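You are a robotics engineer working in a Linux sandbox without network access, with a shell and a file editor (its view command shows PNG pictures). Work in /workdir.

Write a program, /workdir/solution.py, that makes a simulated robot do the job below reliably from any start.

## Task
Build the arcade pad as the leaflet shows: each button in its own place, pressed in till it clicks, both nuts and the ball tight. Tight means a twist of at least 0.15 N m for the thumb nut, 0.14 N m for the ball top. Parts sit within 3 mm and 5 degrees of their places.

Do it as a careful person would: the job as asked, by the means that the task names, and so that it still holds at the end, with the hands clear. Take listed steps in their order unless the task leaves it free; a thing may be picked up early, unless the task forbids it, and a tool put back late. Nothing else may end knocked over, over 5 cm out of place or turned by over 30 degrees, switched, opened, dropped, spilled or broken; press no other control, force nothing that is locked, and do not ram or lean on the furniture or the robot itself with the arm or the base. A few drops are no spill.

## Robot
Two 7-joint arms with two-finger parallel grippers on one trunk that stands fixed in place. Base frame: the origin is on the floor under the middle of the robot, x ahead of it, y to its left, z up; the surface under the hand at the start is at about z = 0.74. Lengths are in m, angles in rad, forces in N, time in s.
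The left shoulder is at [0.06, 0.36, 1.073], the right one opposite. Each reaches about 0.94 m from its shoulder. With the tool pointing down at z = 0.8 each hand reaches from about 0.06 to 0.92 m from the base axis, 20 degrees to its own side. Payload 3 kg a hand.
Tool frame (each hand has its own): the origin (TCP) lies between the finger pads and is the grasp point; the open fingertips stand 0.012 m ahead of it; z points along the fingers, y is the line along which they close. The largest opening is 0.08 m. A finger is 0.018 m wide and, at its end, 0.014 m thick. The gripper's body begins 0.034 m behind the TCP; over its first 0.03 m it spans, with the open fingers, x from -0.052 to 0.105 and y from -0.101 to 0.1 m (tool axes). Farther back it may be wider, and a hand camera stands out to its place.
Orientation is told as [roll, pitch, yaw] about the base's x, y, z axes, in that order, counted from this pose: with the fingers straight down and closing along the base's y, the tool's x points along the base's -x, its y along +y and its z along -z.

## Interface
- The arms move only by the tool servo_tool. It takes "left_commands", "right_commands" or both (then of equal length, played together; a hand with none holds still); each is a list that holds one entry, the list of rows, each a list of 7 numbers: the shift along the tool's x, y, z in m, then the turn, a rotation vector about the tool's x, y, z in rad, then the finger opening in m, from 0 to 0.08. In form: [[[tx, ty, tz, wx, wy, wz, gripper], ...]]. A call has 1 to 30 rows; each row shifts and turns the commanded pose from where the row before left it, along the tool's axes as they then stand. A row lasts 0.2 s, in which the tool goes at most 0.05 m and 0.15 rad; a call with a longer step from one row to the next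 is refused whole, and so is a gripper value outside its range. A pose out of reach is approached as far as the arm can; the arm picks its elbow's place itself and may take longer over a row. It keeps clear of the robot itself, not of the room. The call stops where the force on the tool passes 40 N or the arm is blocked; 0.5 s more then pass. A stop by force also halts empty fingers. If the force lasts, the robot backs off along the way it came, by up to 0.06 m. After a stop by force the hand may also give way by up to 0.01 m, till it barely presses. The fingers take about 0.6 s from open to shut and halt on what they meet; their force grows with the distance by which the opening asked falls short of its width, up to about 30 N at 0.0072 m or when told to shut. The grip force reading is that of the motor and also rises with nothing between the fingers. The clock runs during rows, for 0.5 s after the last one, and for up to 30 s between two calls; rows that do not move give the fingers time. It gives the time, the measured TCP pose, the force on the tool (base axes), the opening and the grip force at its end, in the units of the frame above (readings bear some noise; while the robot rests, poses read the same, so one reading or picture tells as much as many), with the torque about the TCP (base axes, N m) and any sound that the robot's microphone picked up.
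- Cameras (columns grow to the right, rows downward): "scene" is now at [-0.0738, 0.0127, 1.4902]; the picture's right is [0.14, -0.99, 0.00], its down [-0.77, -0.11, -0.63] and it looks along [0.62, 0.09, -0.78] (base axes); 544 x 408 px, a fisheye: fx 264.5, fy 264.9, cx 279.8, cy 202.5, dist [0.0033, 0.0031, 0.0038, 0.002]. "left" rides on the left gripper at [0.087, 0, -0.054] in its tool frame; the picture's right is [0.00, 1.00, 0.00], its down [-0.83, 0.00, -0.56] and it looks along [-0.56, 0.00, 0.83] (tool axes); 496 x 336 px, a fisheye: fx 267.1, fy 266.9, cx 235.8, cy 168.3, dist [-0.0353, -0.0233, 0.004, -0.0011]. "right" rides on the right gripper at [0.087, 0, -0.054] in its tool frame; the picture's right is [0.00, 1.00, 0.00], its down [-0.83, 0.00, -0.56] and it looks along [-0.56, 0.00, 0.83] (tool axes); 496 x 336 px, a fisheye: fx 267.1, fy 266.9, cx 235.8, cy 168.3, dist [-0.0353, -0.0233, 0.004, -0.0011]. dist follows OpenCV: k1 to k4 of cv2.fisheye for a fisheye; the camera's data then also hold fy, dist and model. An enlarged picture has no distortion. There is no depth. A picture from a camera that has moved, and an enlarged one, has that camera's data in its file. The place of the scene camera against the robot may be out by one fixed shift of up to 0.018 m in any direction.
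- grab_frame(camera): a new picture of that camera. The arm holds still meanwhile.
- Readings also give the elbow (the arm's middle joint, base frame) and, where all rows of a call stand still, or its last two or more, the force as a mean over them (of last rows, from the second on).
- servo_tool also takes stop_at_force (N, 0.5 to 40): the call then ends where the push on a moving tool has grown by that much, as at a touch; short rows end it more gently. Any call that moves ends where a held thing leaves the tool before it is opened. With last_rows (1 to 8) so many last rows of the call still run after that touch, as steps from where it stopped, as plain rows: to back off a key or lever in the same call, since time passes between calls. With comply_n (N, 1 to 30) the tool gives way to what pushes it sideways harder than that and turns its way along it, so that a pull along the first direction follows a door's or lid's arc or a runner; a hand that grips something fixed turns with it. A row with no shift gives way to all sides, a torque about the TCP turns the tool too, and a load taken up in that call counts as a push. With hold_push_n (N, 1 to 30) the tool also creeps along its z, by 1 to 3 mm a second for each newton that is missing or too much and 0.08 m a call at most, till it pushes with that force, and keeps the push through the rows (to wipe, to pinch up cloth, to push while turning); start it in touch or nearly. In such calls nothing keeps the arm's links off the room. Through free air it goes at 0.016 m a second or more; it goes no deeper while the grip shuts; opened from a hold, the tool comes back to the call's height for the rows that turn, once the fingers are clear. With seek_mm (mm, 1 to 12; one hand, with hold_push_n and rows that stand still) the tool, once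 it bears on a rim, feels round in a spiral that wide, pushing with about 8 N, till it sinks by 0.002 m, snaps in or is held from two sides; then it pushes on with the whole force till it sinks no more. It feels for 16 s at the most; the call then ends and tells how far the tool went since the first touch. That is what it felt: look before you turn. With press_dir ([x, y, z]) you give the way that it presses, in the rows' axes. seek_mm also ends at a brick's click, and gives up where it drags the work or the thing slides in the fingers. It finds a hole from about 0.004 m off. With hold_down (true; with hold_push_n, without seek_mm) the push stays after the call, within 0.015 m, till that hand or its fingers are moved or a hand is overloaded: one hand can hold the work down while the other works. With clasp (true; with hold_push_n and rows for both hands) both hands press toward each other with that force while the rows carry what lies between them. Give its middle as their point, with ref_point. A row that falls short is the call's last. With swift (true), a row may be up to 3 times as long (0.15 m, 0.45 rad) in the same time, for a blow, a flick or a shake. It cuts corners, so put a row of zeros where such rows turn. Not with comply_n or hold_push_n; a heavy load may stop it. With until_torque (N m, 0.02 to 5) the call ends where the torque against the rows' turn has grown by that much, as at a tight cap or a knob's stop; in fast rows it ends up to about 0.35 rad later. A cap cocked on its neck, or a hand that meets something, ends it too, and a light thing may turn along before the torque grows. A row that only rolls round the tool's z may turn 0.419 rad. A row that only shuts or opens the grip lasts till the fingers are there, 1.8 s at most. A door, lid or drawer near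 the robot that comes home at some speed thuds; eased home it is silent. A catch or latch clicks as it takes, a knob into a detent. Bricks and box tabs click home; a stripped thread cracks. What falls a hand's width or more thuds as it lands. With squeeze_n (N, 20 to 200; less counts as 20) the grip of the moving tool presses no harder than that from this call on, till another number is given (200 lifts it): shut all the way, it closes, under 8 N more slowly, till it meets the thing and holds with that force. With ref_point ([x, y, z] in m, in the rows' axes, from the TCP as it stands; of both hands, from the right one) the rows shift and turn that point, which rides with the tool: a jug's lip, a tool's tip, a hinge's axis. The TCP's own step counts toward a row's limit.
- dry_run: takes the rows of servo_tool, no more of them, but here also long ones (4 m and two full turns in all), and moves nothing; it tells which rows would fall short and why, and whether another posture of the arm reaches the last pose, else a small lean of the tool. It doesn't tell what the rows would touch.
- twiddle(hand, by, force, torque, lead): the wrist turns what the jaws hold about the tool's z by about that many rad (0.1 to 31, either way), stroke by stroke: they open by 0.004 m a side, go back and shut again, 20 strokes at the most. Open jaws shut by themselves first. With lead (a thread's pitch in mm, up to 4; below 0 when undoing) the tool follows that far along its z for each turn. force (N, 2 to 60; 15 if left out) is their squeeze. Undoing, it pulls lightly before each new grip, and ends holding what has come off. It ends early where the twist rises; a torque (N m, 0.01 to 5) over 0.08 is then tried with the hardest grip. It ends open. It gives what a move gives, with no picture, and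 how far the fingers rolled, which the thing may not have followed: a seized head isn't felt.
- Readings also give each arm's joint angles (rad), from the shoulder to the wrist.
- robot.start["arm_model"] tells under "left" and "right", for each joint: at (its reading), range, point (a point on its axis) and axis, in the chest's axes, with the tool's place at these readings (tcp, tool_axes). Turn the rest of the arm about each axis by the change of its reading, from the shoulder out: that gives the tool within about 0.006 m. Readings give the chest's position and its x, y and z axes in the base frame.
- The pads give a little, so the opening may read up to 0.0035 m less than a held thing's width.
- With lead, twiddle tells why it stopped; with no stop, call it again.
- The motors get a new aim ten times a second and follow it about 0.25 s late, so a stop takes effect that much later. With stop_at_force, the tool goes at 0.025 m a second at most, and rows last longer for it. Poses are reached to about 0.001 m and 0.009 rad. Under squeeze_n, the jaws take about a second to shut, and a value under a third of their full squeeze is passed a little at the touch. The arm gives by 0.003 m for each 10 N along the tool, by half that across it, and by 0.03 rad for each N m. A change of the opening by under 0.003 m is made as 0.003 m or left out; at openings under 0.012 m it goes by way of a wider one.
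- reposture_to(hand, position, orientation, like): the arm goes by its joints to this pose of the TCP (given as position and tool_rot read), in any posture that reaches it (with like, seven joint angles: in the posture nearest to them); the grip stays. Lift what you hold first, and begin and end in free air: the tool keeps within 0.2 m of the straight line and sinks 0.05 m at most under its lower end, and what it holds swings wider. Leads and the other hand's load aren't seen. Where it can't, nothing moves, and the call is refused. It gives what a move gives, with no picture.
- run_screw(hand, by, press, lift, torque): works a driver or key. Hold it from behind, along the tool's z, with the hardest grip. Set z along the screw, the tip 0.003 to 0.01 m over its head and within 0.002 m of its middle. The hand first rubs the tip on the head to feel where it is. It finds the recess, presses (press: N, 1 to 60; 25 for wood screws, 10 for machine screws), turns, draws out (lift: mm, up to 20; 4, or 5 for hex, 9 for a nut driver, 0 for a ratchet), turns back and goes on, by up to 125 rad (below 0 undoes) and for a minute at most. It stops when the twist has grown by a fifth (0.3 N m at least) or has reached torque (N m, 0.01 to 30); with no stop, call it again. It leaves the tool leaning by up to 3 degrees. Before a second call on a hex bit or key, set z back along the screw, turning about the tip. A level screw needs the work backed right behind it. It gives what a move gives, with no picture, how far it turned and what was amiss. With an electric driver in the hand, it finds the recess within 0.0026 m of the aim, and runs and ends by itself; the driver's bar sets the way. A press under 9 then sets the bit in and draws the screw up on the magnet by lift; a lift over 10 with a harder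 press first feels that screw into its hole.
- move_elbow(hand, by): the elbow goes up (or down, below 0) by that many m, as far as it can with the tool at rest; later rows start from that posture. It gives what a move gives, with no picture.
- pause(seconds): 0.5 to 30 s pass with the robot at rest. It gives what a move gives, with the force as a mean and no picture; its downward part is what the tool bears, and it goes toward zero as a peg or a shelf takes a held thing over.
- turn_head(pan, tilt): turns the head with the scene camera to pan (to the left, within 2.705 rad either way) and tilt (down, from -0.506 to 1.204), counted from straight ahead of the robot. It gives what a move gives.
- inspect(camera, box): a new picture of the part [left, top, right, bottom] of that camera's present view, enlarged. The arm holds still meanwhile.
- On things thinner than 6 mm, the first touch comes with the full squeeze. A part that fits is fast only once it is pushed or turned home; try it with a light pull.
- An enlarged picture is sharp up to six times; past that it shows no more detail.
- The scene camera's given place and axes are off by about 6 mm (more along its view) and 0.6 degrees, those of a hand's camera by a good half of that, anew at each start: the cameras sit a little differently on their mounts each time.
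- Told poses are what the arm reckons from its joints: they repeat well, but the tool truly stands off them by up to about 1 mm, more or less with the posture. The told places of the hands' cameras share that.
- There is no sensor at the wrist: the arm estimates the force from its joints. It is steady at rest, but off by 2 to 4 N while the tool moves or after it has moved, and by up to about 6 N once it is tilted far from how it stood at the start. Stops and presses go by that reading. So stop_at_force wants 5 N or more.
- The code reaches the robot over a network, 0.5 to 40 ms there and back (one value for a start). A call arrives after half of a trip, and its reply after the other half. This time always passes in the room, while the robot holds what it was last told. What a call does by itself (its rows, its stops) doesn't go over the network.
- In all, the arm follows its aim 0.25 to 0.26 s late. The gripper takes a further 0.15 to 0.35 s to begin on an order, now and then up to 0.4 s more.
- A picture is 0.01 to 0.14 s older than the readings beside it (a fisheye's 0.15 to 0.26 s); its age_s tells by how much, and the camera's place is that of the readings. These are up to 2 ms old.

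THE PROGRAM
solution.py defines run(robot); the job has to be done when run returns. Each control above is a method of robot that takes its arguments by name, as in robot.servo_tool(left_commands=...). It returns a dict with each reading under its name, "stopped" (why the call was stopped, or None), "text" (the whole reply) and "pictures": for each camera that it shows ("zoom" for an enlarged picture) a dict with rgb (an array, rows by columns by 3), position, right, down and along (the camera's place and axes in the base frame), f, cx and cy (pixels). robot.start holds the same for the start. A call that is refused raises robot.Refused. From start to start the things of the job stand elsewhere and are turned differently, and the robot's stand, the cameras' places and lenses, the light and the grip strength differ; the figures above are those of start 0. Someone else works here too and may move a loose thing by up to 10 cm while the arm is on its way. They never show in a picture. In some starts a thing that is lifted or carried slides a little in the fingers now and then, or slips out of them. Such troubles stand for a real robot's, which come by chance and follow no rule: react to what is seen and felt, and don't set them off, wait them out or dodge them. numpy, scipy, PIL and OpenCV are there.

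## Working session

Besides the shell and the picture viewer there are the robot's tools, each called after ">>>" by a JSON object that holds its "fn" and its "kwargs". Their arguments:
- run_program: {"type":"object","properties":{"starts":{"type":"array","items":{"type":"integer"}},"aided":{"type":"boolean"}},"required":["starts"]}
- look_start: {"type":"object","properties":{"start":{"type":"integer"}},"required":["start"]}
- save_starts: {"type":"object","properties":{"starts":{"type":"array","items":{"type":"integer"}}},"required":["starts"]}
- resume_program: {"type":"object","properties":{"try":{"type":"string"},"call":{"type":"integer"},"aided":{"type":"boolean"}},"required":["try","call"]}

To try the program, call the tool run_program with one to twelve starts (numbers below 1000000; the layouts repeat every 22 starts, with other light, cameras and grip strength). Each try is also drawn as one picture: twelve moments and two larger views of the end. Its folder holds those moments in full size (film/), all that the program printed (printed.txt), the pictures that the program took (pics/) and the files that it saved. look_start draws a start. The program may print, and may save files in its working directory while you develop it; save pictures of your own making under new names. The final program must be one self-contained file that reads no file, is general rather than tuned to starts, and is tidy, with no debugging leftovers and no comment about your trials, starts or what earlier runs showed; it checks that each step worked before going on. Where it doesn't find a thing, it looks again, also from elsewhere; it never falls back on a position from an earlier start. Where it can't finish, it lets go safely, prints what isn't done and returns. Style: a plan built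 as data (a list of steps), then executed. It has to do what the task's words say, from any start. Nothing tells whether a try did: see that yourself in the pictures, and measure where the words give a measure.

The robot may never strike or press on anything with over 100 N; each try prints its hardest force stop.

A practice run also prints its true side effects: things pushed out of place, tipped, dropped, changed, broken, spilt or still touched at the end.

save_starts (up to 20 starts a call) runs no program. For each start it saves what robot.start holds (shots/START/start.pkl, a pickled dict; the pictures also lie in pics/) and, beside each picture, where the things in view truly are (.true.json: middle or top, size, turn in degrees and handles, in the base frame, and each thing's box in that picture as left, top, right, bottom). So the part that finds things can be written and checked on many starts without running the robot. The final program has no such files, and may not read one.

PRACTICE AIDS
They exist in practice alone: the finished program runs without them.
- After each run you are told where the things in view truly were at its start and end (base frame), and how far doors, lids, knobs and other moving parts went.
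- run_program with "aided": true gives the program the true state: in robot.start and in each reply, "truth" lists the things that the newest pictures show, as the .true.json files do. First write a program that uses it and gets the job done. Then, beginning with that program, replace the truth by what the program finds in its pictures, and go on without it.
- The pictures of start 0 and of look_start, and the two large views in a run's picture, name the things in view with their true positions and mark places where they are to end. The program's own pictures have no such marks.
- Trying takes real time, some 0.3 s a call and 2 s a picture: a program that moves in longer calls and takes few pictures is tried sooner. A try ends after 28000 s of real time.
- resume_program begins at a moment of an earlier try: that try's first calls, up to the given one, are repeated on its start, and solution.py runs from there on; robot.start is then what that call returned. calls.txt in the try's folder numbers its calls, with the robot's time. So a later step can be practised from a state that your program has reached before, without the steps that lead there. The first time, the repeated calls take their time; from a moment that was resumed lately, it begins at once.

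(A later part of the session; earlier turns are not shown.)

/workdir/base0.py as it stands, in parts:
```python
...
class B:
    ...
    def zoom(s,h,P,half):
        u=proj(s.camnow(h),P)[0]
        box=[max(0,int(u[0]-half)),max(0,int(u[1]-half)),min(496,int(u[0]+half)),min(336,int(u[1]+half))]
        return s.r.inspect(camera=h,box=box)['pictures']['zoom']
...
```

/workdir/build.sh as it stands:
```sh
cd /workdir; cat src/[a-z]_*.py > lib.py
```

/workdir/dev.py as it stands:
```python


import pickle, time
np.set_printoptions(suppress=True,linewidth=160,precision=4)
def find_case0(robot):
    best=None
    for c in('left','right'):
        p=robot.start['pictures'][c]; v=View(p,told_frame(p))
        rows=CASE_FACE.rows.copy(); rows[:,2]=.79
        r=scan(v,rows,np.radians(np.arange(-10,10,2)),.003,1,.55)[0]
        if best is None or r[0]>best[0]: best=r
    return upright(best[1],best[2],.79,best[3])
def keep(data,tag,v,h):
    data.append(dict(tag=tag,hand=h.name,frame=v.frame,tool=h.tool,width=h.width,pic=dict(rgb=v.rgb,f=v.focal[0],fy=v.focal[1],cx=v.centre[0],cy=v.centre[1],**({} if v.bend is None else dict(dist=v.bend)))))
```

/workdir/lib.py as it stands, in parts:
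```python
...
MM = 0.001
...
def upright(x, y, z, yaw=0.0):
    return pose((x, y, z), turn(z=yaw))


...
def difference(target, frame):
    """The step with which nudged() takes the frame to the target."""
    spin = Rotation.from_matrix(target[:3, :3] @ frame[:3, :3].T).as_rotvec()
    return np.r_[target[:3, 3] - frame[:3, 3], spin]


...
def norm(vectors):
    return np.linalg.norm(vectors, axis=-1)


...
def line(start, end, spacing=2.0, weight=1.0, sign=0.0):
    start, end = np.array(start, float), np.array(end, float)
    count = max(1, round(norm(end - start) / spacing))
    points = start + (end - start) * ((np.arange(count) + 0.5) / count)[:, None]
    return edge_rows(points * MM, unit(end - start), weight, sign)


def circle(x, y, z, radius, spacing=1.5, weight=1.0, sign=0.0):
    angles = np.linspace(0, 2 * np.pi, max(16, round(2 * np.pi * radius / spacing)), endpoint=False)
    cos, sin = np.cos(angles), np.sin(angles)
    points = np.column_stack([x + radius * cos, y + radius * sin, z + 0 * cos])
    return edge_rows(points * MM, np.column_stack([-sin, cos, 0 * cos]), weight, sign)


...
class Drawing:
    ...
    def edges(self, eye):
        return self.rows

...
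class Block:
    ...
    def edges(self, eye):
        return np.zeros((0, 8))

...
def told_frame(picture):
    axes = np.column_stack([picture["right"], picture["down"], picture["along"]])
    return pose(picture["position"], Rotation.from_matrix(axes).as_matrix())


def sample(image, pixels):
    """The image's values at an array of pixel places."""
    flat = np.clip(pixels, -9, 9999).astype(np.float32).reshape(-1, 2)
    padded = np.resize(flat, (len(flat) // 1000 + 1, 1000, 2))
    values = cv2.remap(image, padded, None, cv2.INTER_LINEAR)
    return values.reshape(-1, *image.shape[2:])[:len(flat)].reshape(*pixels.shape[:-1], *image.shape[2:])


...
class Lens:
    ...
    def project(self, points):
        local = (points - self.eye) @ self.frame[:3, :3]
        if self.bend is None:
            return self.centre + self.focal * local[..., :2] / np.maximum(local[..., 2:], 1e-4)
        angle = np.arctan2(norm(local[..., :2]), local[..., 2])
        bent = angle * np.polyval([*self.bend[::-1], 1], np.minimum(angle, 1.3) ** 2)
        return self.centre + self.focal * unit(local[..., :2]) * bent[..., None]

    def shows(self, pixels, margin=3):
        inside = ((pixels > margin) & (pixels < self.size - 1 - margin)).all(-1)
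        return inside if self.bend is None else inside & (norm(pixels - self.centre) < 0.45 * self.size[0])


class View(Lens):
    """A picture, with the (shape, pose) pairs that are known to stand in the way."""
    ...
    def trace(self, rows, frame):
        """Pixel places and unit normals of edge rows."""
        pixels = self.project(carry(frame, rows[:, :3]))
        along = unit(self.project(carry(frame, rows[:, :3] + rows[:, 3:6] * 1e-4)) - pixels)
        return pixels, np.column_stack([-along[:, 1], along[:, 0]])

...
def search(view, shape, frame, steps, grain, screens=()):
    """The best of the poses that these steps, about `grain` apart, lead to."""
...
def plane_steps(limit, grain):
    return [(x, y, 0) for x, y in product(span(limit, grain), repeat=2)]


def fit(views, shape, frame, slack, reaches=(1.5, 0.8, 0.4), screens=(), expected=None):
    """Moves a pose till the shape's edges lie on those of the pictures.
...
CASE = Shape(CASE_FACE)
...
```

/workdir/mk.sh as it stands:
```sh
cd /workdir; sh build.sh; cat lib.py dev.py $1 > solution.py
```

>>> {"fn": "run_program", "kwargs": {"starts": [0,1,2,3,4,5,6,7,8,9,10]}}

```text
start 0: the program ran to its end; ended at 69 s after 41 calls; force stops 0; side effects: none; picture: runs/008_start0/film.png
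truly, at the start (base frame, m): lever unit middle [0.514, 0.237, 0.774], turned 23.0 degrees; lever plate middle [0.755, 0.295, 0.756], turned -103.0 degrees; shaft sleeve middle [0.868, 0.389, 0.759], turned 29.0 degrees; dust washer middle [0.725, 0.401, 0.761], turned -90.0 degrees; thumb nut middle [0.699, 0.471, 0.748], turned -132.0 degrees; thumb nut middle [0.598, 0.359, 0.748], turned -83.0 degrees; ball top middle [0.628, 0.546, 0.756], turned 116.0 degrees; large red pushbutton middle [0.871, -0.225, 0.755], turned 130.0 degrees; large red pushbutton middle [0.658, -0.353, 0.755], turned -135.0 degrees; large yellow pushbutton middle [0.521, -0.068, 0.755], turned -70.0 degrees; large yellow pushbutton middle [0.583, -0.28, 0.755], turned 149.0 degrees; large green pushbutton middle [0.487, -0.386, 0.755], turned 113.0 degrees; large green pushbutton middle [0.671, -0.191, 0.755], turned -60.0 degrees; large blue pushbutton middle [0.826, 0.037, 0.755], turned 29.0 degrees; large blue pushbutton middle [0.492, 0.079, 0.755], turned 17.0 degrees; small white pushbutton middle [0.605, -0.148, 0.755], turned 54.0 degrees
truly, at the end (base frame, m): lever unit middle [0.514, 0.237, 0.774], turned 23.0 degrees; lever plate middle [0.755, 0.295, 0.756], turned -103.0 degrees; shaft sleeve middle [0.868, 0.389, 0.759], turned 29.0 degrees; dust washer middle [0.725, 0.401, 0.761], turned -90.0 degrees; thumb nut middle [0.699, 0.471, 0.748], turned -132.0 degrees; thumb nut middle [0.598, 0.359, 0.748], turned -83.0 degrees; ball top middle [0.628, 0.546, 0.756], turned 116.0 degrees; large red pushbutton middle [0.871, -0.225, 0.755], turned 130.0 degrees; large red pushbutton middle [0.658, -0.353, 0.755], turned -135.0 degrees; large yellow pushbutton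 middle [0.521, -0.068, 0.755], turned -70.0 degrees; large yellow pushbutton middle [0.583, -0.28, 0.755], turned 149.0 degrees; large green pushbutton middle [0.487, -0.386, 0.755], turned 113.0 degrees; large green pushbutton middle [0.671, -0.191, 0.755], turned -60.0 degrees; large blue pushbutton middle [0.826, 0.037, 0.755], turned 29.0 degrees; large blue pushbutton middle [0.492, 0.079, 0.755], turned 17.0 degrees; small white pushbutton middle [0.605, -0.148, 0.755], turned 54.0 degrees
0.719393415492199 0.2070398 0.08797202697628147
[0.6655 0.0701 0.7907] [ 0.0014  0.0004 -0.0036] [ 0.0863  0.0005 -0.053 ]
[0.6645 0.0696 0.791 ] [ 0.001  -0.0008  0.0026] [ 0.0863  0.0004 -0.0526]

start 1: the program ran to its end; ended at 68 s after 41 calls; force stops 0; side effects: none; picture: runs/008_start1/film.png
truly, at the start (base frame, m): lever unit middle [0.52, 0.28, 0.774], turned 33.0 degrees; lever plate middle [0.732, 0.275, 0.756], turned -77.0 degrees; shaft sleeve middle [0.531, 0.43, 0.759], turned 10.0 degrees; dust washer middle [0.721, 0.373, 0.761], turned -89.0 degrees; thumb nut middle [0.488, 0.109, 0.748], turned -141.0 degrees; thumb nut middle [0.805, 0.161, 0.748], turned 77.0 degrees; ball top middle [0.549, 0.375, 0.756], turned -8.0 degrees; large red pushbutton middle [0.632, -0.211, 0.755], turned 129.0 degrees; large red pushbutton middle [0.511, -0.322, 0.755], turned 52.0 degrees; large yellow pushbutton middle [0.871, -0.175, 0.755], turned -136.0 degrees; large yellow pushbutton middle [0.677, -0.282, 0.755], turned -140.0 degrees; large green pushbutton middle [0.765, -0.424, 0.755], turned 127.0 degrees; large green pushbutton middle [0.934, -0.259, 0.755], turned 88.0 degrees; large blue pushbutton middle [0.809, 0.005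, 0.755], turned -12.0 degrees; large blue pushbutton middle [0.532, -0.244, 0.755], turned -22.0 degrees; small white pushbutton middle [0.681, -0.369, 0.755], turned -139.0 degrees
truly, at the end (base frame, m): lever unit middle [0.52, 0.28, 0.774], turned 33.0 degrees; lever plate middle [0.732, 0.275, 0.756], turned -77.0 degrees; shaft sleeve middle [0.531, 0.43, 0.759], turned 10.0 degrees; dust washer middle [0.721, 0.373, 0.761], turned -89.0 degrees; thumb nut middle [0.488, 0.109, 0.748], turned -141.0 degrees; thumb nut middle [0.805, 0.161, 0.748], turned 77.0 degrees; ball top middle [0.549, 0.375, 0.756], turned -8.0 degrees; large red pushbutton middle [0.632, -0.211, 0.755], turned 129.0 degrees; large red pushbutton middle [0.511, -0.322, 0.755], turned 52.0 degrees; large yellow pushbutton middle [0.871, -0.175, 0.755], turned -136.0 degrees; large yellow pushbutton middle [0.677, -0.282, 0.755], turned -140.0 degrees; large green pushbutton middle [0.765, -0.424, 0.755], turned 127.0 degrees; large green pushbutton middle [0.934, -0.259, 0.755], turned 88.0 degrees; large blue pushbutton middle [0.809, 0.005, 0.755], turned -12.0 degrees; large blue pushbutton middle [0.532, -0.244, 0.755], turned -22.0 degrees; small white pushbutton middle [0.681, -0.369, 0.755], turned -139.0 degrees
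0.7194203650038636 0.20705724 0.08802076778858044
[0.6644 0.02   0.791 ] [ 0.0027 -0.0023 -0.0005] [ 0.087   0.0003 -0.053 ]
[0.6643 0.0197 0.7911] [ 0.0011 -0.0013  0.0008] [ 0.0868  0.0001 -0.0527]

start 2: the program ran to its end; ended at 69 s after 41 calls; force stops 0; side effects: none; picture: runs/008_start2/film.png
truly, at the start (base frame, m): lever unit middle [0.555, 0.154, 0.774], turned 18.0 degrees; lever plate middle [0.774, 0.254, 0.756], turned -112.0 degrees; shaft sleeve middle [0.549, 0.298, 0.759], turned 1.0 degrees; dust washer middle [0.725, 0.361, 0.761], turned -91.0 degrees; thumb nut middle [0.84, 0.456, 0.748], turned 46.0 degrees; thumb nut middle [0.577, 0.499, 0.748], turned -47.0 degrees; ball top middle [0.628, 0.439, 0.756], turned 40.0 degrees; large red pushbutton middle [0.527, 0.033, 0.755], turned -67.0 degrees; large red pushbutton middle [0.81, -0.337, 0.755], turned -172.0 degrees; large yellow pushbutton middle [0.663, -0.266, 0.755], turned 104.0 degrees; large yellow pushbutton middle [0.75, -0.221, 0.755], turned -76.0 degrees; large green pushbutton middle [0.639, -0.415, 0.755], turned -33.0 degrees; large green pushbutton middle [0.928, -0.174, 0.755], turned -154.0 degrees; large blue pushbutton middle [0.85, -0.151, 0.755], turned 15.0 degrees; large blue pushbutton middle [0.562, -0.067, 0.755], turned 93.0 degrees; small white pushbutton middle [0.55, -0.158, 0.755], turned 174.0 degrees
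truly, at the end (base frame, m): lever unit middle [0.555, 0.154, 0.774], turned 18.0 degrees; lever plate middle [0.774, 0.254, 0.756], turned -112.0 degrees; shaft sleeve middle [0.549, 0.298, 0.759], turned 1.0 degrees; dust washer middle [0.725, 0.361, 0.761], turned -91.0 degrees; thumb nut middle [0.84, 0.456, 0.748], turned 46.0 degrees; thumb nut middle [0.577, 0.499, 0.748], turned -47.0 degrees; ball top middle [0.628, 0.439, 0.756], turned 40.0 degrees; large red pushbutton middle [0.527, 0.033, 0.755], turned -67.0 degrees; large red pushbutton middle [0.81, -0.337, 0.755], turned -172.0 degrees; large yellow pushbutton middle [0.663, -0.266, 0.755], turned 104.0 degrees; large yellow pushbutton middle [0.75, -0.221, 0.755], turned -76.0 degrees; large green pushbutton middle [0.639, -0.415, 0.755], turned -33.0 degrees; large green pushbutton middle [0.928, -0.174, 0.755], turned -154.0 degrees; large blue pushbutton middle [0.85, -0.151, 0.755], turned 15.0 degrees; large blue pushbutton middle [0.562, -0.067, 0.755], turned 93.0 degrees; small white pushbutton middle [0.55, -0.158, 0.755], turned 174.0 degrees
0.7192828192886218 0.20702238 0.08805307086765117
[0.7152 0.0202 0.7917] [ 0.     -0.0026 -0.0004] [ 0.0866  0.0005 -0.053 ]
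[0.7155 0.0203 0.7948] [ 0.0002 -0.0019 -0.0063] [ 0.0866  0.0004 -0.0526]

start 3: the program ran to its end; ended at 68 s after 41 calls; force stops 0; side effects: none; picture: runs/008_start3/film.png
truly, at the start (base frame, m): lever unit middle [0.551, 0.148, 0.774], turned 179.0 degrees; lever plate middle [0.679, 0.336, 0.756], turned -80.0 degrees; shaft sleeve middle [0.839, 0.278, 0.759], turned -14.0 degrees; dust washer middle [0.813, 0.48, 0.761], turned -69.0 degrees; thumb nut middle [0.567, 0.423, 0.748], turned -113.0 degrees; thumb nut middle [0.601, 0.535, 0.748], turned -142.0 degrees; ball top middle [0.642, 0.426, 0.756], turned 91.0 degrees; large red pushbutton middle [0.785, -0.346, 0.755], turned -40.0 degrees; large red pushbutton middle [0.706, -0.213, 0.755], turned 80.0 degrees; large yellow pushbutton middle [0.935, -0.258, 0.755], turned -180.0 degrees; large yellow pushbutton middle [0.806, -0.189, 0.755], turned -26.0 degrees; large green pushbutton middle [0.648, -0.194, 0.755], turned -119.0 degrees; large green pushbutton middle [0.547, -0.206, 0.755], turned 102.0 degrees; large blue pushbutton middle [0.621, -0.283, 0.755], turned 83.0 degrees; large blue pushbutton middle [0.554, 0.064, 0.755], turned 55.0 degrees; small white pushbutton middle [0.519, -0.044, 0.755], turned 98.0 degrees
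truly, at the end (base frame, m): lever unit middle [0.551, 0.148, 0.774], turned 179.0 degrees; lever plate middle [0.679, 0.336, 0.756], turned -80.0 degrees; shaft sleeve middle [0.839, 0.278, 0.759], turned -14.0 degrees; dust washer middle [0.813, 0.48, 0.761], turned -69.0 degrees; thumb nut middle [0.567, 0.423, 0.748], turned -113.0 degrees; thumb nut middle [0.601, 0.535, 0.748], turned -142.0 degrees; ball top middle [0.642, 0.426, 0.756], turned 91.0 degrees; large red pushbutton middle [0.785, -0.346, 0.755], turned -40.0 degrees; large red pushbutton middle [0.706, -0.213, 0.755], turned 80.0 degrees; large yellow pushbutton middle [0.935, -0.258, 0.755], turned -180.0 degrees; large yellow pushbutton middle [0.806, -0.189, 0.755], turned -26.0 degrees; large green pushbutton middle [0.648, -0.194, 0.755], turned -119.0 degrees; large green pushbutton middle [0.547, -0.206, 0.755], turned 102.0 degrees; large blue pushbutton middle [0.621, -0.283, 0.755], turned 83.0 degrees; large blue pushbutton middle [0.554, 0.064, 0.755], turned 55.0 degrees; small white pushbutton middle [0.519, -0.044, 0.755], turned 98.0 degrees
0.7194344587142227 0.20697048 0.08792373557426963
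[0.7146 0.1193 0.7913] [-0.0007  0.001  -0.0057] [ 0.0872  0.0001 -0.0531]
[0.7158 0.1187 0.7945] [ 0.004  -0.002   0.0015] [ 0.0869  0.0001 -0.0527]

start 4: the program ran to its end; ended at 64 s after 41 calls; force stops 0; side effects: none; picture: runs/008_start4/film.png
truly, at the start (base frame, m): lever unit middle [0.543, 0.254, 0.774], turned -6.0 degrees; lever plate middle [0.774, 0.405, 0.756], turned -100.0 degrees; shaft sleeve middle [0.779, 0.502, 0.759], turned 106.0 degrees; dust washer middle [0.692, 0.563, 0.761], turned -87.0 degrees; thumb nut middle [0.556, 0.102, 0.748], turned -93.0 degrees; thumb nut middle [0.872, 0.481, 0.748], turned -102.0 degrees; ball top middle [0.866, 0.274, 0.756], turned 4.0 degrees; large red pushbutton middle [0.676, -0.043, 0.755], turned -12.0 degrees; large red pushbutton middle [0.583, 0.002, 0.755], turned 110.0 degrees; large yellow pushbutton middle [0.492, 0.103, 0.755], turned -48.0 degrees; large yellow pushbutton middle [0.715, -0.134, 0.755], turned 174.0 degrees; large green pushbutton middle [0.631, -0.146, 0.755], turned -164.0 degrees; large green pushbutton middle [0.829, -0.174, 0.755], turned -51.0 degrees; large blue pushbutton middle [0.605, -0.224, 0.755], turned -10.0 degrees; large blue pushbutton middle [0.869, 0.097, 0.755], turned 126.0 degrees; small white pushbutton middle [0.604, -0.071, 0.755], turned -11.0 degrees
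truly, at the end (base frame, m): lever unit middle [0.543, 0.254, 0.774], turned -6.0 degrees; lever plate middle [0.774, 0.405, 0.756], turned -100.0 degrees; shaft sleeve middle [0.779, 0.502, 0.759], turned 106.0 degrees; dust washer middle [0.692, 0.563, 0.761], turned -87.0 degrees; thumb nut middle [0.556, 0.102, 0.748], turned -93.0 degrees; thumb nut middle [0.872, 0.481, 0.748], turned -102.0 degrees; ball top middle [0.866, 0.274, 0.756], turned 4.0 degrees; large red pushbutton middle [0.676, -0.043, 0.755], turned -12.0 degrees; large red pushbutton middle [0.583, 0.002, 0.755], turned 110.0 degrees; large yellow pushbutton middle [0.492, 0.103, 0.755], turned -48.0 degrees; large yellow pushbutton middle [0.715, -0.134, 0.755], turned 174.0 degrees; large green pushbutton middle [0.631, -0.146, 0.755], turned -164.0 degrees; large green pushbutton middle [0.829, -0.174, 0.755], turned -51.0 degrees; large blue pushbutton middle [0.605, -0.224, 0.755], turned -10.0 degrees; large blue pushbutton middle [0.869, 0.097, 0.755], turned 126.0 degrees; small white pushbutton middle [0.604, -0.071, 0.755], turned -11.0 degrees
0.7193712064878526 0.2069542 0.0879595477022114
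[0.7165 0.1692 0.7926] [0.0003 0.0016 0.0015] [ 0.0862 -0.0005 -0.0529]
[0.715 0.169 0.791] [-0.0007 -0.0005 -0.0037] [ 0.0864 -0.0001 -0.0526]

start 5: the program ran to its end; ended at 68 s after 41 calls; force stops 0; side effects: none; picture: runs/008_start5/film.png
truly, at the start (base frame, m): lever unit middle [0.542, 0.285, 0.774], turned -20.0 degrees; lever plate middle [0.711, 0.257, 0.756], turned -68.0 degrees; shaft sleeve middle [0.56, 0.383, 0.759], turned 138.0 degrees; dust washer middle [0.686, 0.368, 0.761], turned -90.0 degrees; thumb nut middle [0.502, 0.386, 0.748], turned 176.0 degrees; thumb nut middle [0.766, 0.475, 0.748], turned -126.0 degrees; ball top middle [0.891, 0.328, 0.756], turned 151.0 degrees; large red pushbutton middle [0.842, -0.013, 0.755], turned -22.0 degrees; large red pushbutton middle [0.733, -0.313, 0.755], turned -102.0 degrees; large yellow pushbutton middle [0.512, -0.069, 0.755], turned -113.0 degrees; large yellow pushbutton middle [0.71, -0.223, 0.755], turned -36.0 degrees; large green pushbutton middle [0.844, -0.341, 0.755], turned 141.0 degrees; large green pushbutton middle [0.484, 0.047, 0.755], turned -50.0 degrees; large blue pushbutton middle [0.565, -0.341, 0.755], turned 171.0 degrees; large blue pushbutton middle [0.53, -0.194, 0.755], turned -53.0 degrees; small white pushbutton middle [0.65, -0.363, 0.755], turned 85.0 degrees
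truly, at the end (base frame, m): lever unit middle [0.542, 0.285, 0.774], turned -20.0 degrees; lever plate middle [0.711, 0.257, 0.756], turned -68.0 degrees; shaft sleeve middle [0.56, 0.383, 0.759], turned 138.0 degrees; dust washer middle [0.686, 0.368, 0.761], turned -90.0 degrees; thumb nut middle [0.502, 0.386, 0.748], turned 176.0 degrees; thumb nut middle [0.766, 0.475, 0.748], turned -126.0 degrees; ball top middle [0.891, 0.328, 0.756], turned 151.0 degrees; large red pushbutton middle [0.842, -0.013, 0.755], turned -22.0 degrees; large red pushbutton middle [0.733, -0.313, 0.755], turned -102.0 degrees; large yellow pushbutton middle [0.512, -0.069, 0.755], turned -113.0 degrees; large yellow pushbutton middle [0.71, -0.223, 0.755], turned -36.0 degrees; large green pushbutton middle [0.844, -0.341, 0.755], turned 141.0 degrees; large green pushbutton middle [0.484, 0.047, 0.755], turned -50.0 degrees; large blue pushbutton middle [0.565, -0.341, 0.755], turned 171.0 degrees; large blue pushbutton middle [0.53, -0.194, 0.755], turned -53.0 degrees; small white pushbutton middle [0.65, -0.363, 0.755], turned 85.0 degrees
0.7193994885132832 0.20700356 0.08797025036111705
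[0.6648 0.0198 0.7916] [ 0.0029 -0.0039  0.0041] [ 0.0869 -0.0002 -0.0531]
[0.6648 0.0202 0.7918] [ 0.0019 -0.0002 -0.0102] [ 0.0867 -0.0001 -0.0527]

start 6: the program ran to its end; ended at 68 s after 41 calls; force stops 0; side effects: none; picture: runs/008_start6/film.png
truly, at the start (base frame, m): lever unit middle [0.804, 0.248, 0.774], turned 123.0 degrees; lever plate middle [0.682, 0.252, 0.756], turned -70.0 degrees; shaft sleeve middle [0.547, 0.31, 0.759], turned 87.0 degrees; dust washer middle [0.655, 0.382, 0.761], turned -93.0 degrees; thumb nut middle [0.544, 0.254, 0.748], turned 32.0 degrees; thumb nut middle [0.479, 0.321, 0.748], turned -177.0 degrees; ball top middle [0.828, 0.345, 0.756], turned 40.0 degrees; large red pushbutton middle [0.513, -0.119, 0.755], turned -13.0 degrees; large red pushbutton middle [0.534, -0.175, 0.755], turned -175.0 degrees; large yellow pushbutton middle [0.527, -0.011, 0.755], turned 56.0 degrees; large yellow pushbutton middle [0.511, -0.33, 0.755], turned -78.0 degrees; large green pushbutton middle [0.624, -0.277, 0.755], turned 154.0 degrees; large green pushbutton middle [0.679, -0.2, 0.755], turned 146.0 degrees; large blue pushbutton middle [0.874, -0.346, 0.755], turned 157.0 degrees; large blue pushbutton middle [0.78, -0.337, 0.755], turned 104.0 degrees; small white pushbutton middle [0.541, -0.449, 0.755], turned 136.0 degrees
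truly, at the end (base frame, m): lever unit middle [0.804, 0.248, 0.774], turned 123.0 degrees; lever plate middle [0.682, 0.252, 0.756], turned -70.0 degrees; shaft sleeve middle [0.547, 0.31, 0.759], turned 87.0 degrees; dust washer middle [0.655, 0.382, 0.761], turned -93.0 degrees; thumb nut middle [0.544, 0.254, 0.748], turned 32.0 degrees; thumb nut middle [0.479, 0.321, 0.748], turned -177.0 degrees; ball top middle [0.828, 0.345, 0.756], turned 40.0 degrees; large red pushbutton middle [0.513, -0.119, 0.755], turned -13.0 degrees; large red pushbutton middle [0.534, -0.175, 0.755], turned -175.0 degrees; large yellow pushbutton middle [0.527, -0.011, 0.755], turned 56.0 degrees; large yellow pushbutton middle [0.511, -0.33, 0.755], turned -78.0 degrees; large green pushbutton middle [0.624, -0.277, 0.755], turned 154.0 degrees; large green pushbutton middle [0.679, -0.2, 0.755], turned 146.0 degrees; large blue pushbutton middle [0.874, -0.346, 0.755], turned 157.0 degrees; large blue pushbutton middle [0.78, -0.337, 0.755], turned 104.0 degrees; small white pushbutton middle [0.541, -0.449, 0.755], turned 136.0 degrees
0.7193935843244765 0.20702526000000002 0.0880121119110796
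[0.6643 0.0205 0.7913] [-0.0003 -0.0015 -0.0035] [ 0.0867  0.0004 -0.0532]
[0.6648 0.0203 0.7913] [-0.0012  0.0019  0.0013] [ 0.0867  0.0003 -0.0526]

start 7: the program ran to its end; ended at 69 s after 41 calls; force stops 0; side effects: none; picture: runs/008_start7/film.png
truly, at the start (base frame, m): lever unit middle [0.534, 0.37, 0.774], turned -41.0 degrees; lever plate middle [0.617, 0.212, 0.756], turned -86.0 degrees; shaft sleeve middle [0.497, 0.039, 0.759], turned 99.0 degrees; dust washer middle [0.733, 0.354, 0.761], turned -100.0 degrees; thumb nut middle [0.671, 0.482, 0.748], turned -108.0 degrees; thumb nut middle [0.602, 0.357, 0.748], turned 150.0 degrees; ball top middle [0.72, 0.175, 0.756], turned -70.0 degrees; large red pushbutton middle [0.816, -0.287, 0.755], turned -39.0 degrees; large red pushbutton middle [0.522, -0.288, 0.755], turned -94.0 degrees; large yellow pushbutton middle [0.894, -0.187, 0.755], turned 19.0 degrees; large yellow pushbutton middle [0.66, -0.286, 0.755], turned 51.0 degrees; large green pushbutton middle [0.758, -0.254, 0.755], turned 88.0 degrees; large green pushbutton middle [0.748, -0.413, 0.755], turned -159.0 degrees; large blue pushbutton middle [0.584, -0.286, 0.755], turned -175.0 degrees; large blue pushbutton middle [0.671, -0.382, 0.755], turned -116.0 degrees; small white pushbutton middle [0.513, -0.222, 0.755], turned 123.0 degrees
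truly, at the end (base frame, m): lever unit middle [0.534, 0.37, 0.774], turned -41.0 degrees; lever plate middle [0.617, 0.212, 0.756], turned -86.0 degrees; shaft sleeve middle [0.497, 0.039, 0.759], turned 99.0 degrees; dust washer middle [0.733, 0.354, 0.761], turned -100.0 degrees; thumb nut middle [0.671, 0.482, 0.748], turned -108.0 degrees; thumb nut middle [0.602, 0.357, 0.748], turned 150.0 degrees; ball top middle [0.72, 0.175, 0.756], turned -70.0 degrees; large red pushbutton middle [0.816, -0.287, 0.755], turned -39.0 degrees; large red pushbutton middle [0.522, -0.288, 0.755], turned -94.0 degrees; large yellow pushbutton middle [0.894, -0.187, 0.755], turned 19.0 degrees; large yellow pushbutton middle [0.66, -0.286, 0.755], turned 51.0 degrees; large green pushbutton middle [0.758, -0.254, 0.755], turned 88.0 degrees; large green pushbutton middle [0.748, -0.413, 0.755], turned -159.0 degrees; large blue pushbutton middle [0.584, -0.286, 0.755], turned -175.0 degrees; large blue pushbutton middle [0.671, -0.382, 0.755], turned -116.0 degrees; small white pushbutton middle [0.513, -0.222, 0.755], turned 123.0 degrees
0.7192945166913676 0.20704292 0.08801049077330272
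[ 0.6651 -0.0291  0.7918] [ 0.0027 -0.0039  0.0005] [ 0.0868  0.0005 -0.053 ]
[ 0.6651 -0.0297  0.7906] [0.0008 0.0003 0.0013] [ 0.0866  0.0003 -0.0524]

start 8: the program ran to its end; ended at 68 s after 41 calls; force stops 0; side effects: none; picture: runs/008_start8/film.png
truly, at the start (base frame, m): lever unit middle [0.918, 0.476, 0.774], turned 79.0 degrees; lever plate middle [0.622, 0.348, 0.756], turned -101.0 degrees; shaft sleeve middle [0.72, 0.384, 0.759], turned 22.0 degrees; dust washer middle [0.626, 0.455, 0.761], turned -94.0 degrees; thumb nut middle [0.589, 0.526, 0.748], turned 27.0 degrees; thumb nut middle [0.502, 0.588, 0.748], turned -1.0 degrees; ball top middle [0.741, 0.337, 0.756], turned -166.0 degrees; large red pushbutton middle [0.555, -0.166, 0.755], turned 75.0 degrees; large red pushbutton middle [0.9, -0.141, 0.755], turned -93.0 degrees; large yellow pushbutton middle [0.494, -0.197, 0.755], turned 90.0 degrees; large yellow pushbutton middle [0.743, -0.302, 0.755], turned -35.0 degrees; large green pushbutton middle [0.495, 0.023, 0.755], turned -102.0 degrees; large green pushbutton middle [0.757, -0.185, 0.755], turned -179.0 degrees; large blue pushbutton middle [0.826, -0.226, 0.755], turned -168.0 degrees; large blue pushbutton middle [0.677, -0.096, 0.755], turned 67.0 degrees; small white pushbutton middle [0.734, -0.094, 0.755], turned -23.0 degrees
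truly, at the end (base frame, m): lever unit middle [0.918, 0.476, 0.774], turned 79.0 degrees; lever plate middle [0.622, 0.348, 0.756], turned -101.0 degrees; shaft sleeve middle [0.72, 0.384, 0.759], turned 22.0 degrees; dust washer middle [0.626, 0.455, 0.761], turned -94.0 degrees; thumb nut middle [0.589, 0.526, 0.748], turned 27.0 degrees; thumb nut middle [0.502, 0.588, 0.748], turned -1.0 degrees; ball top middle [0.741, 0.337, 0.756], turned -166.0 degrees; large red pushbutton middle [0.555, -0.166, 0.755], turned 75.0 degrees; large red pushbutton middle [0.9, -0.141, 0.755], turned -93.0 degrees; large yellow pushbutton middle [0.494, -0.197, 0.755], turned 90.0 degrees; large yellow pushbutton middle [0.743, -0.302, 0.755], turned -35.0 degrees; large green pushbutton middle [0.495, 0.023, 0.755], turned -102.0 degrees; large green pushbutton middle [0.757, -0.185, 0.755], turned -179.0 degrees; large blue pushbutton middle [0.826, -0.226, 0.755], turned -168.0 degrees; large blue pushbutton middle [0.677, -0.096, 0.755], turned 67.0 degrees; small white pushbutton middle [0.734, -0.094, 0.755], turned -23.0 degrees
0.7193970292064695 0.20694523999999997 0.08791637230211108
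[0.6644 0.1206 0.7907] [ 0.0056 -0.0011  0.004 ] [ 0.0868  0.0002 -0.0532]
[0.6642 0.1201 0.7915] [-0.0013  0.0001  0.0052] [ 0.0869  0.0003 -0.0528]

start 9: the program crashed; ended at 50 s after 30 calls; force stops 0; side effects: none; picture: runs/008_start9/film.png
truly, at the start (base frame, m): lever unit middle [0.51, 0.309, 0.774], turned -22.0 degrees; lever plate middle [0.669, 0.358, 0.756], turned -101.0 degrees; shaft sleeve middle [0.484, 0.377, 0.759], turned 130.0 degrees; dust washer middle [0.691, 0.463, 0.761], turned -100.0 degrees; thumb nut middle [0.472, 0.516, 0.748], turned -109.0 degrees; thumb nut middle [0.69, 0.561, 0.748], turned 68.0 degrees; ball top middle [0.829, 0.396, 0.756], turned -33.0 degrees; large red pushbutton middle [0.668, -0.188, 0.755], turned -27.0 degrees; large red pushbutton middle [0.499, 0.111, 0.755], turned 129.0 degrees; large yellow pushbutton middle [0.804, -0.057, 0.755], turned -137.0 degrees; large yellow pushbutton middle [0.788, -0.19, 0.755], turned 134.0 degrees; large green pushbutton middle [0.514, 0.041, 0.755], turned -36.0 degrees; large green pushbutton middle [0.685, -0.36, 0.755], turned -93.0 degrees; large blue pushbutton middle [0.493, -0.116, 0.755], turned 121.0 degrees; large blue pushbutton middle [0.57, -0.212, 0.755], turned 123.0 degrees; small white pushbutton middle [0.553, -0.147, 0.755], turned 110.0 degrees
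truly, at the end (base frame, m): lever unit middle [0.51, 0.309, 0.774], turned -22.0 degrees; lever plate middle [0.669, 0.358, 0.756], turned -101.0 degrees; shaft sleeve middle [0.484, 0.377, 0.759], turned 130.0 degrees; dust washer middle [0.691, 0.463, 0.761], turned -100.0 degrees; thumb nut middle [0.472, 0.516, 0.748], turned -109.0 degrees; thumb nut middle [0.69, 0.561, 0.748], turned 68.0 degrees; ball top middle [0.829, 0.396, 0.756], turned -33.0 degrees; large red pushbutton middle [0.668, -0.188, 0.755], turned -27.0 degrees; large red pushbutton middle [0.499, 0.111, 0.755], turned 129.0 degrees; large yellow pushbutton middle [0.804, -0.057, 0.755], turned -137.0 degrees; large yellow pushbutton middle [0.788, -0.19, 0.755], turned 134.0 degrees; large green pushbutton middle [0.514, 0.041, 0.755], turned -36.0 degrees; large green pushbutton middle [0.685, -0.36, 0.755], turned -93.0 degrees; large blue pushbutton middle [0.493, -0.116, 0.755], turned 121.0 degrees; large blue pushbutton middle [0.57, -0.212, 0.755], turned 123.0 degrees; small white pushbutton middle [0.553, -0.147, 0.755], turned 110.0 degrees
0.7194631387272453 0.20697712000000001 0.08791751241911705
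[0.6656 0.1196 0.7912] [0.0018 0.0004 0.001 ] [ 0.0868 -0.0005 -0.0532]
Traceback (most recent call last):
  File "solution.py", line 637, in run
    C[h.name]=c=h.calibrate(case); print(c[:3,3],h.camera_error[:3,3],h.mount[:3,3])
                ~~~~~~~~~~~^^^^^^
  File "solution.py", line 605, in calibrate
    raise Trouble("the case is not where it was seen")
<run_path>.Trouble: the case is not where it was seen

start 10: the program ran to its end; ended at 67 s after 41 calls; force stops 0; side effects: none; picture: runs/008_start10/film.png
truly, at the start (base frame, m): lever unit middle [0.525, 0.417, 0.774], turned -60.0 degrees; lever plate middle [0.675, 0.381, 0.756], turned -93.0 degrees; shaft sleeve middle [0.823, 0.348, 0.759], turned 169.0 degrees; dust washer middle [0.692, 0.493, 0.761], turned -104.0 degrees; thumb nut middle [0.604, 0.636, 0.748], turned 97.0 degrees; thumb nut middle [0.553, 0.601, 0.748], turned 155.0 degrees; ball top middle [0.489, 0.673, 0.756], turned -55.0 degrees; large red pushbutton middle [0.529, -0.146, 0.755], turned 175.0 degrees; large red pushbutton middle [0.514, 0.28, 0.755], turned 82.0 degrees; large yellow pushbutton middle [0.745, -0.193, 0.755], turned 4.0 degrees; large yellow pushbutton middle [0.81, 0.14, 0.755], turned -98.0 degrees; large green pushbutton middle [0.737, -0.091, 0.755], turned -53.0 degrees; large green pushbutton middle [0.633, -0.095, 0.755], turned 75.0 degrees; large blue pushbutton middle [0.566, -0.297, 0.755], turned 36.0 degrees; large blue pushbutton middle [0.518, 0.08, 0.755], turned 24.0 degrees; small white pushbutton middle [0.804, -0.278, 0.755], turned -21.0 degrees
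truly, at the end (base frame, m): lever unit middle [0.525, 0.417, 0.774], turned -60.0 degrees; lever plate middle [0.675, 0.381, 0.756], turned -93.0 degrees; shaft sleeve middle [0.823, 0.348, 0.759], turned 169.0 degrees; dust washer middle [0.692, 0.493, 0.761], turned -104.0 degrees; thumb nut middle [0.604, 0.636, 0.748], turned 97.0 degrees; thumb nut middle [0.553, 0.601, 0.748], turned 155.0 degrees; ball top middle [0.489, 0.673, 0.756], turned -55.0 degrees; large red pushbutton middle [0.529, -0.146, 0.755], turned 175.0 degrees; large red pushbutton middle [0.514, 0.28, 0.755], turned 82.0 degrees; large yellow pushbutton middle [0.745, -0.193, 0.755], turned 4.0 degrees; large yellow pushbutton middle [0.81, 0.14, 0.755], turned -98.0 degrees; large green pushbutton middle [0.737, -0.091, 0.755], turned -53.0 degrees; large green pushbutton middle [0.633, -0.095, 0.755], turned 75.0 degrees; large blue pushbutton middle [0.566, -0.297, 0.755], turned 36.0 degrees; large blue pushbutton middle [0.518, 0.08, 0.755], turned 24.0 degrees; small white pushbutton middle [0.804, -0.278, 0.755], turned -21.0 degrees
0.7194590859323036 0.20700873000000003 0.08803366520719508
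[0.6641 0.1704 0.7912] [ 0.0024 -0.     -0.0025] [ 0.087   0.0002 -0.0533]
[0.6645 0.1699 0.7913] [-0.003   0.0014 -0.0053] [ 0.0868  0.0001 -0.0527]
```

```bash
cd /workdir; ls runs; cat > t4.py <<'EOF'
import pickle,glob
from lib import *
ims=[]
for i in range(11):
    A=pickle.load(open(sorted(glob.glob(f'runs/0*_start{i}/data.pkl'))[-1],'rb'))
    xs=np.arange(1.15,.38,-.002); ys=np.arange(.75,-.6,-.002); X,Y=np.meshgrid(xs,ys,indexing='ij'); P=np.dstack([X,Y,X*0+.745])
    out=np.zeros((*X.shape,3),np.uint8); best=np.full(X.shape,9.)
    for d in A['data']:
        v=View(d['pic'],d['frame']); u=v.project(P); ok=v.shows(u)&~((u[...,1]>345)&(abs(u[...,0]-248)>60))&(u[...,1]<470); dist=norm(P[...,:2]-v.eye[:2])+(d['tag']=='leaflet')
        m=ok&(dist<best); out[m]=sample(v.rgb,u)[m]; best[m]=dist[m]
    for x in(.5,.9,1.0): cv2.line(out,(0,int((1.15-x)/.002)),(20,int((1.15-x)/.002)),(255,0,255))
    ims.append(out)
ims.append(ims[0]*0)
cv2.imwrite('m.png',np.vstack([np.hstack(ims[i:i+3]) for i in(0,3,6,9)])[...,::-1])
EOF
python3 t4.py
```

```text
002_start0
003_start0
004_start0
005_start0
006_start0
007_start0
008_start0
008_start1
008_start10
008_start2
008_start3
008_start4
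008_start5
008_start6
008_start7
008_start8
008_start9Traceback (most recent call last):
  File "/workdir/t4.py", line 5, in <module>
    A=pickle.load(open(sorted(glob.glob(f'runs/0*_start{i}/data.pkl'))[-1],'rb'))
                       ~~~~~~~~~~~~~~~~~~~~~~~~~~~~~~~~~~~~~~~~~~~~~~~^^^^
IndexError: list index out of range
```

View /workdir/m.png

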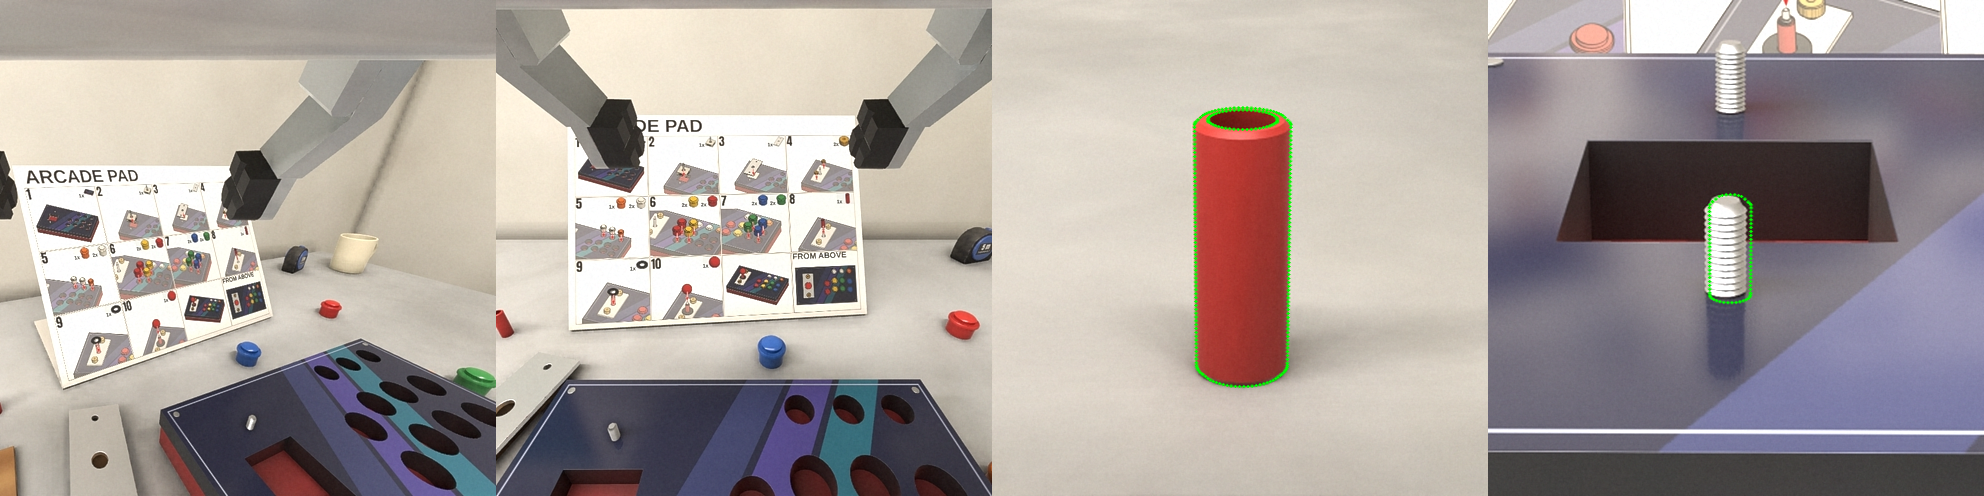

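```bash
cd /workdir
cat > util.py <<'EOF'
import json,glob,pickle,os
from lib import *
np.set_printoptions(suppress=True,linewidth=170,precision=3)
def load(f):
    d=json.load(open(f[:-4]+'.json')); d={k:(np.array(v) if isinstance(v,list) else v) for k,v in d.items()}; d['rgb']=cv2.imread(f)[...,::-1].copy(); return d
def draw(v,items,k=1.):
    im=cv2.resize(np.ascontiguousarray(v.rgb),None,fx=k,fy=k)
    for (sh,F),col in zip(items,[(0,255,0),(255,0,255),(255,255,0)]*9):
        for u in v.trace(v.edges(sh,F),F)[0]: cv2.circle(im,(int((u[0]+.5)*k*16-8),int((u[1]+.5)*k*16-8)),12,col,-1,cv2.LINE_AA,4)
    return np.ascontiguousarray(im[::-1,::-1])
def sheet(ims,cols,out='m.png'):
    ims=list(ims); ims+=[ims[0]*0]*(-len(ims)%cols)
    cv2.imwrite(out,np.vstack([np.hstack(ims[i:i+cols]) for i in range(0,len(ims),cols)])[...,::-1])
CASES={0:(.665,.07),1:(.665,.02),2:(.715,.02),3:(.715,.12),4:(.715,.17),5:(.665,.02),6:(.665,.02),7:(.665,-.03),8:(.665,.12),9:(.665,.12),10:(.665,.17)}
EOF
cat > t5.py <<'EOF'
from util import *
ims=[]
for i in (2,3,9):
    fs=sorted(glob.glob(f'runs/008_start{i}/pics/*zoom.png'))[9:14]
    for f in fs:
        p=load(f); v=View(p,told_frame(p)); c=upright(*CASES[i],.791)
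        F=search(v,CASE,c,plane_steps(15*MM,1.5*MM),1.5*MM); r=fit([v],CASE,F,(0.01, 0.01, 0.01, 0.02, 0.02, 0.03), (4, 3, 2, 1.2, 0.8))
        print(i,difference(F,c)[:2]*1000,difference(r.frame,c)*1000,round(r.support,2),r.count,v.grain); ims.append(draw(v,[(CASE,r.frame)],.8))
sheet(ims,5)
EOF
python3 t5.py
```

```text
2 [7.5 0. ] [ 6.397  0.476  1.477  3.763 -8.533  3.566] 0.86 1207 0.029092465
2 [6. 0.] [ 6.308  0.03  -1.063  2.391 -4.743  0.656] 0.9 1212 0.030743586
2 [10.5  0. ] [ 8.173 -1.001  1.045 -3.093 -7.07  -1.924] 0.61 1181 0.029656522
2 [ 3.  -4.5] [ 3.774 -4.535 -0.219 -6.166 -3.243  0.376] 0.87 1212 0.03497885
2 [-1.5  6. ] [-0.624  6.348  0.134  5.228  9.838 -0.283] 0.88 1123 0.044750668
3 [ 3. -9.] [  1.275  -7.16    2.173 -16.462 -23.793 -15.79 ] 0.6 1208 0.05086054
3 [ 3. -9.] [  1.791  -6.785   1.699 -33.204 -14.845  -7.501] 0.54 1212 0.049252547
3 [ 4.5 -9. ] [ 3.279 -8.482  2.284 -4.746 -1.384 -6.965] 0.5 1176 0.054508545
3 [-3. -9.] [ -3.01   -6.869   0.22  -28.179  -9.752  -2.728] 0.51 1212 0.05829389
3 [6. 0.] [  5.789  -0.716   0.982   3.871 -44.269  -2.236] 0.63 1069 0.061062645
9 [-1.5 -4.5] [-0.933 -3.317  1.436  5.81  -9.966  2.032] 0.4 1210 0.034472674
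9 [-3. -6.] [-3.6   -3.746  4.266 -9.535 -6.924  2.616] 0.44 1212 0.029862665
9 [-3. -3.] [ -6.188  -2.629   2.311  -3.412 -11.393  -2.669] 0.71 1185 0.03552567
9 [ 0. -3.] [ -0.2    -0.86    1.5   -19.609  -7.031  -0.426] 0.46 1212 0.038474057
9 [-1.5 -4.5] [-1.095 -5.125  1.932 -2.175 36.727  0.385] 0.47 1031 0.040322624
```

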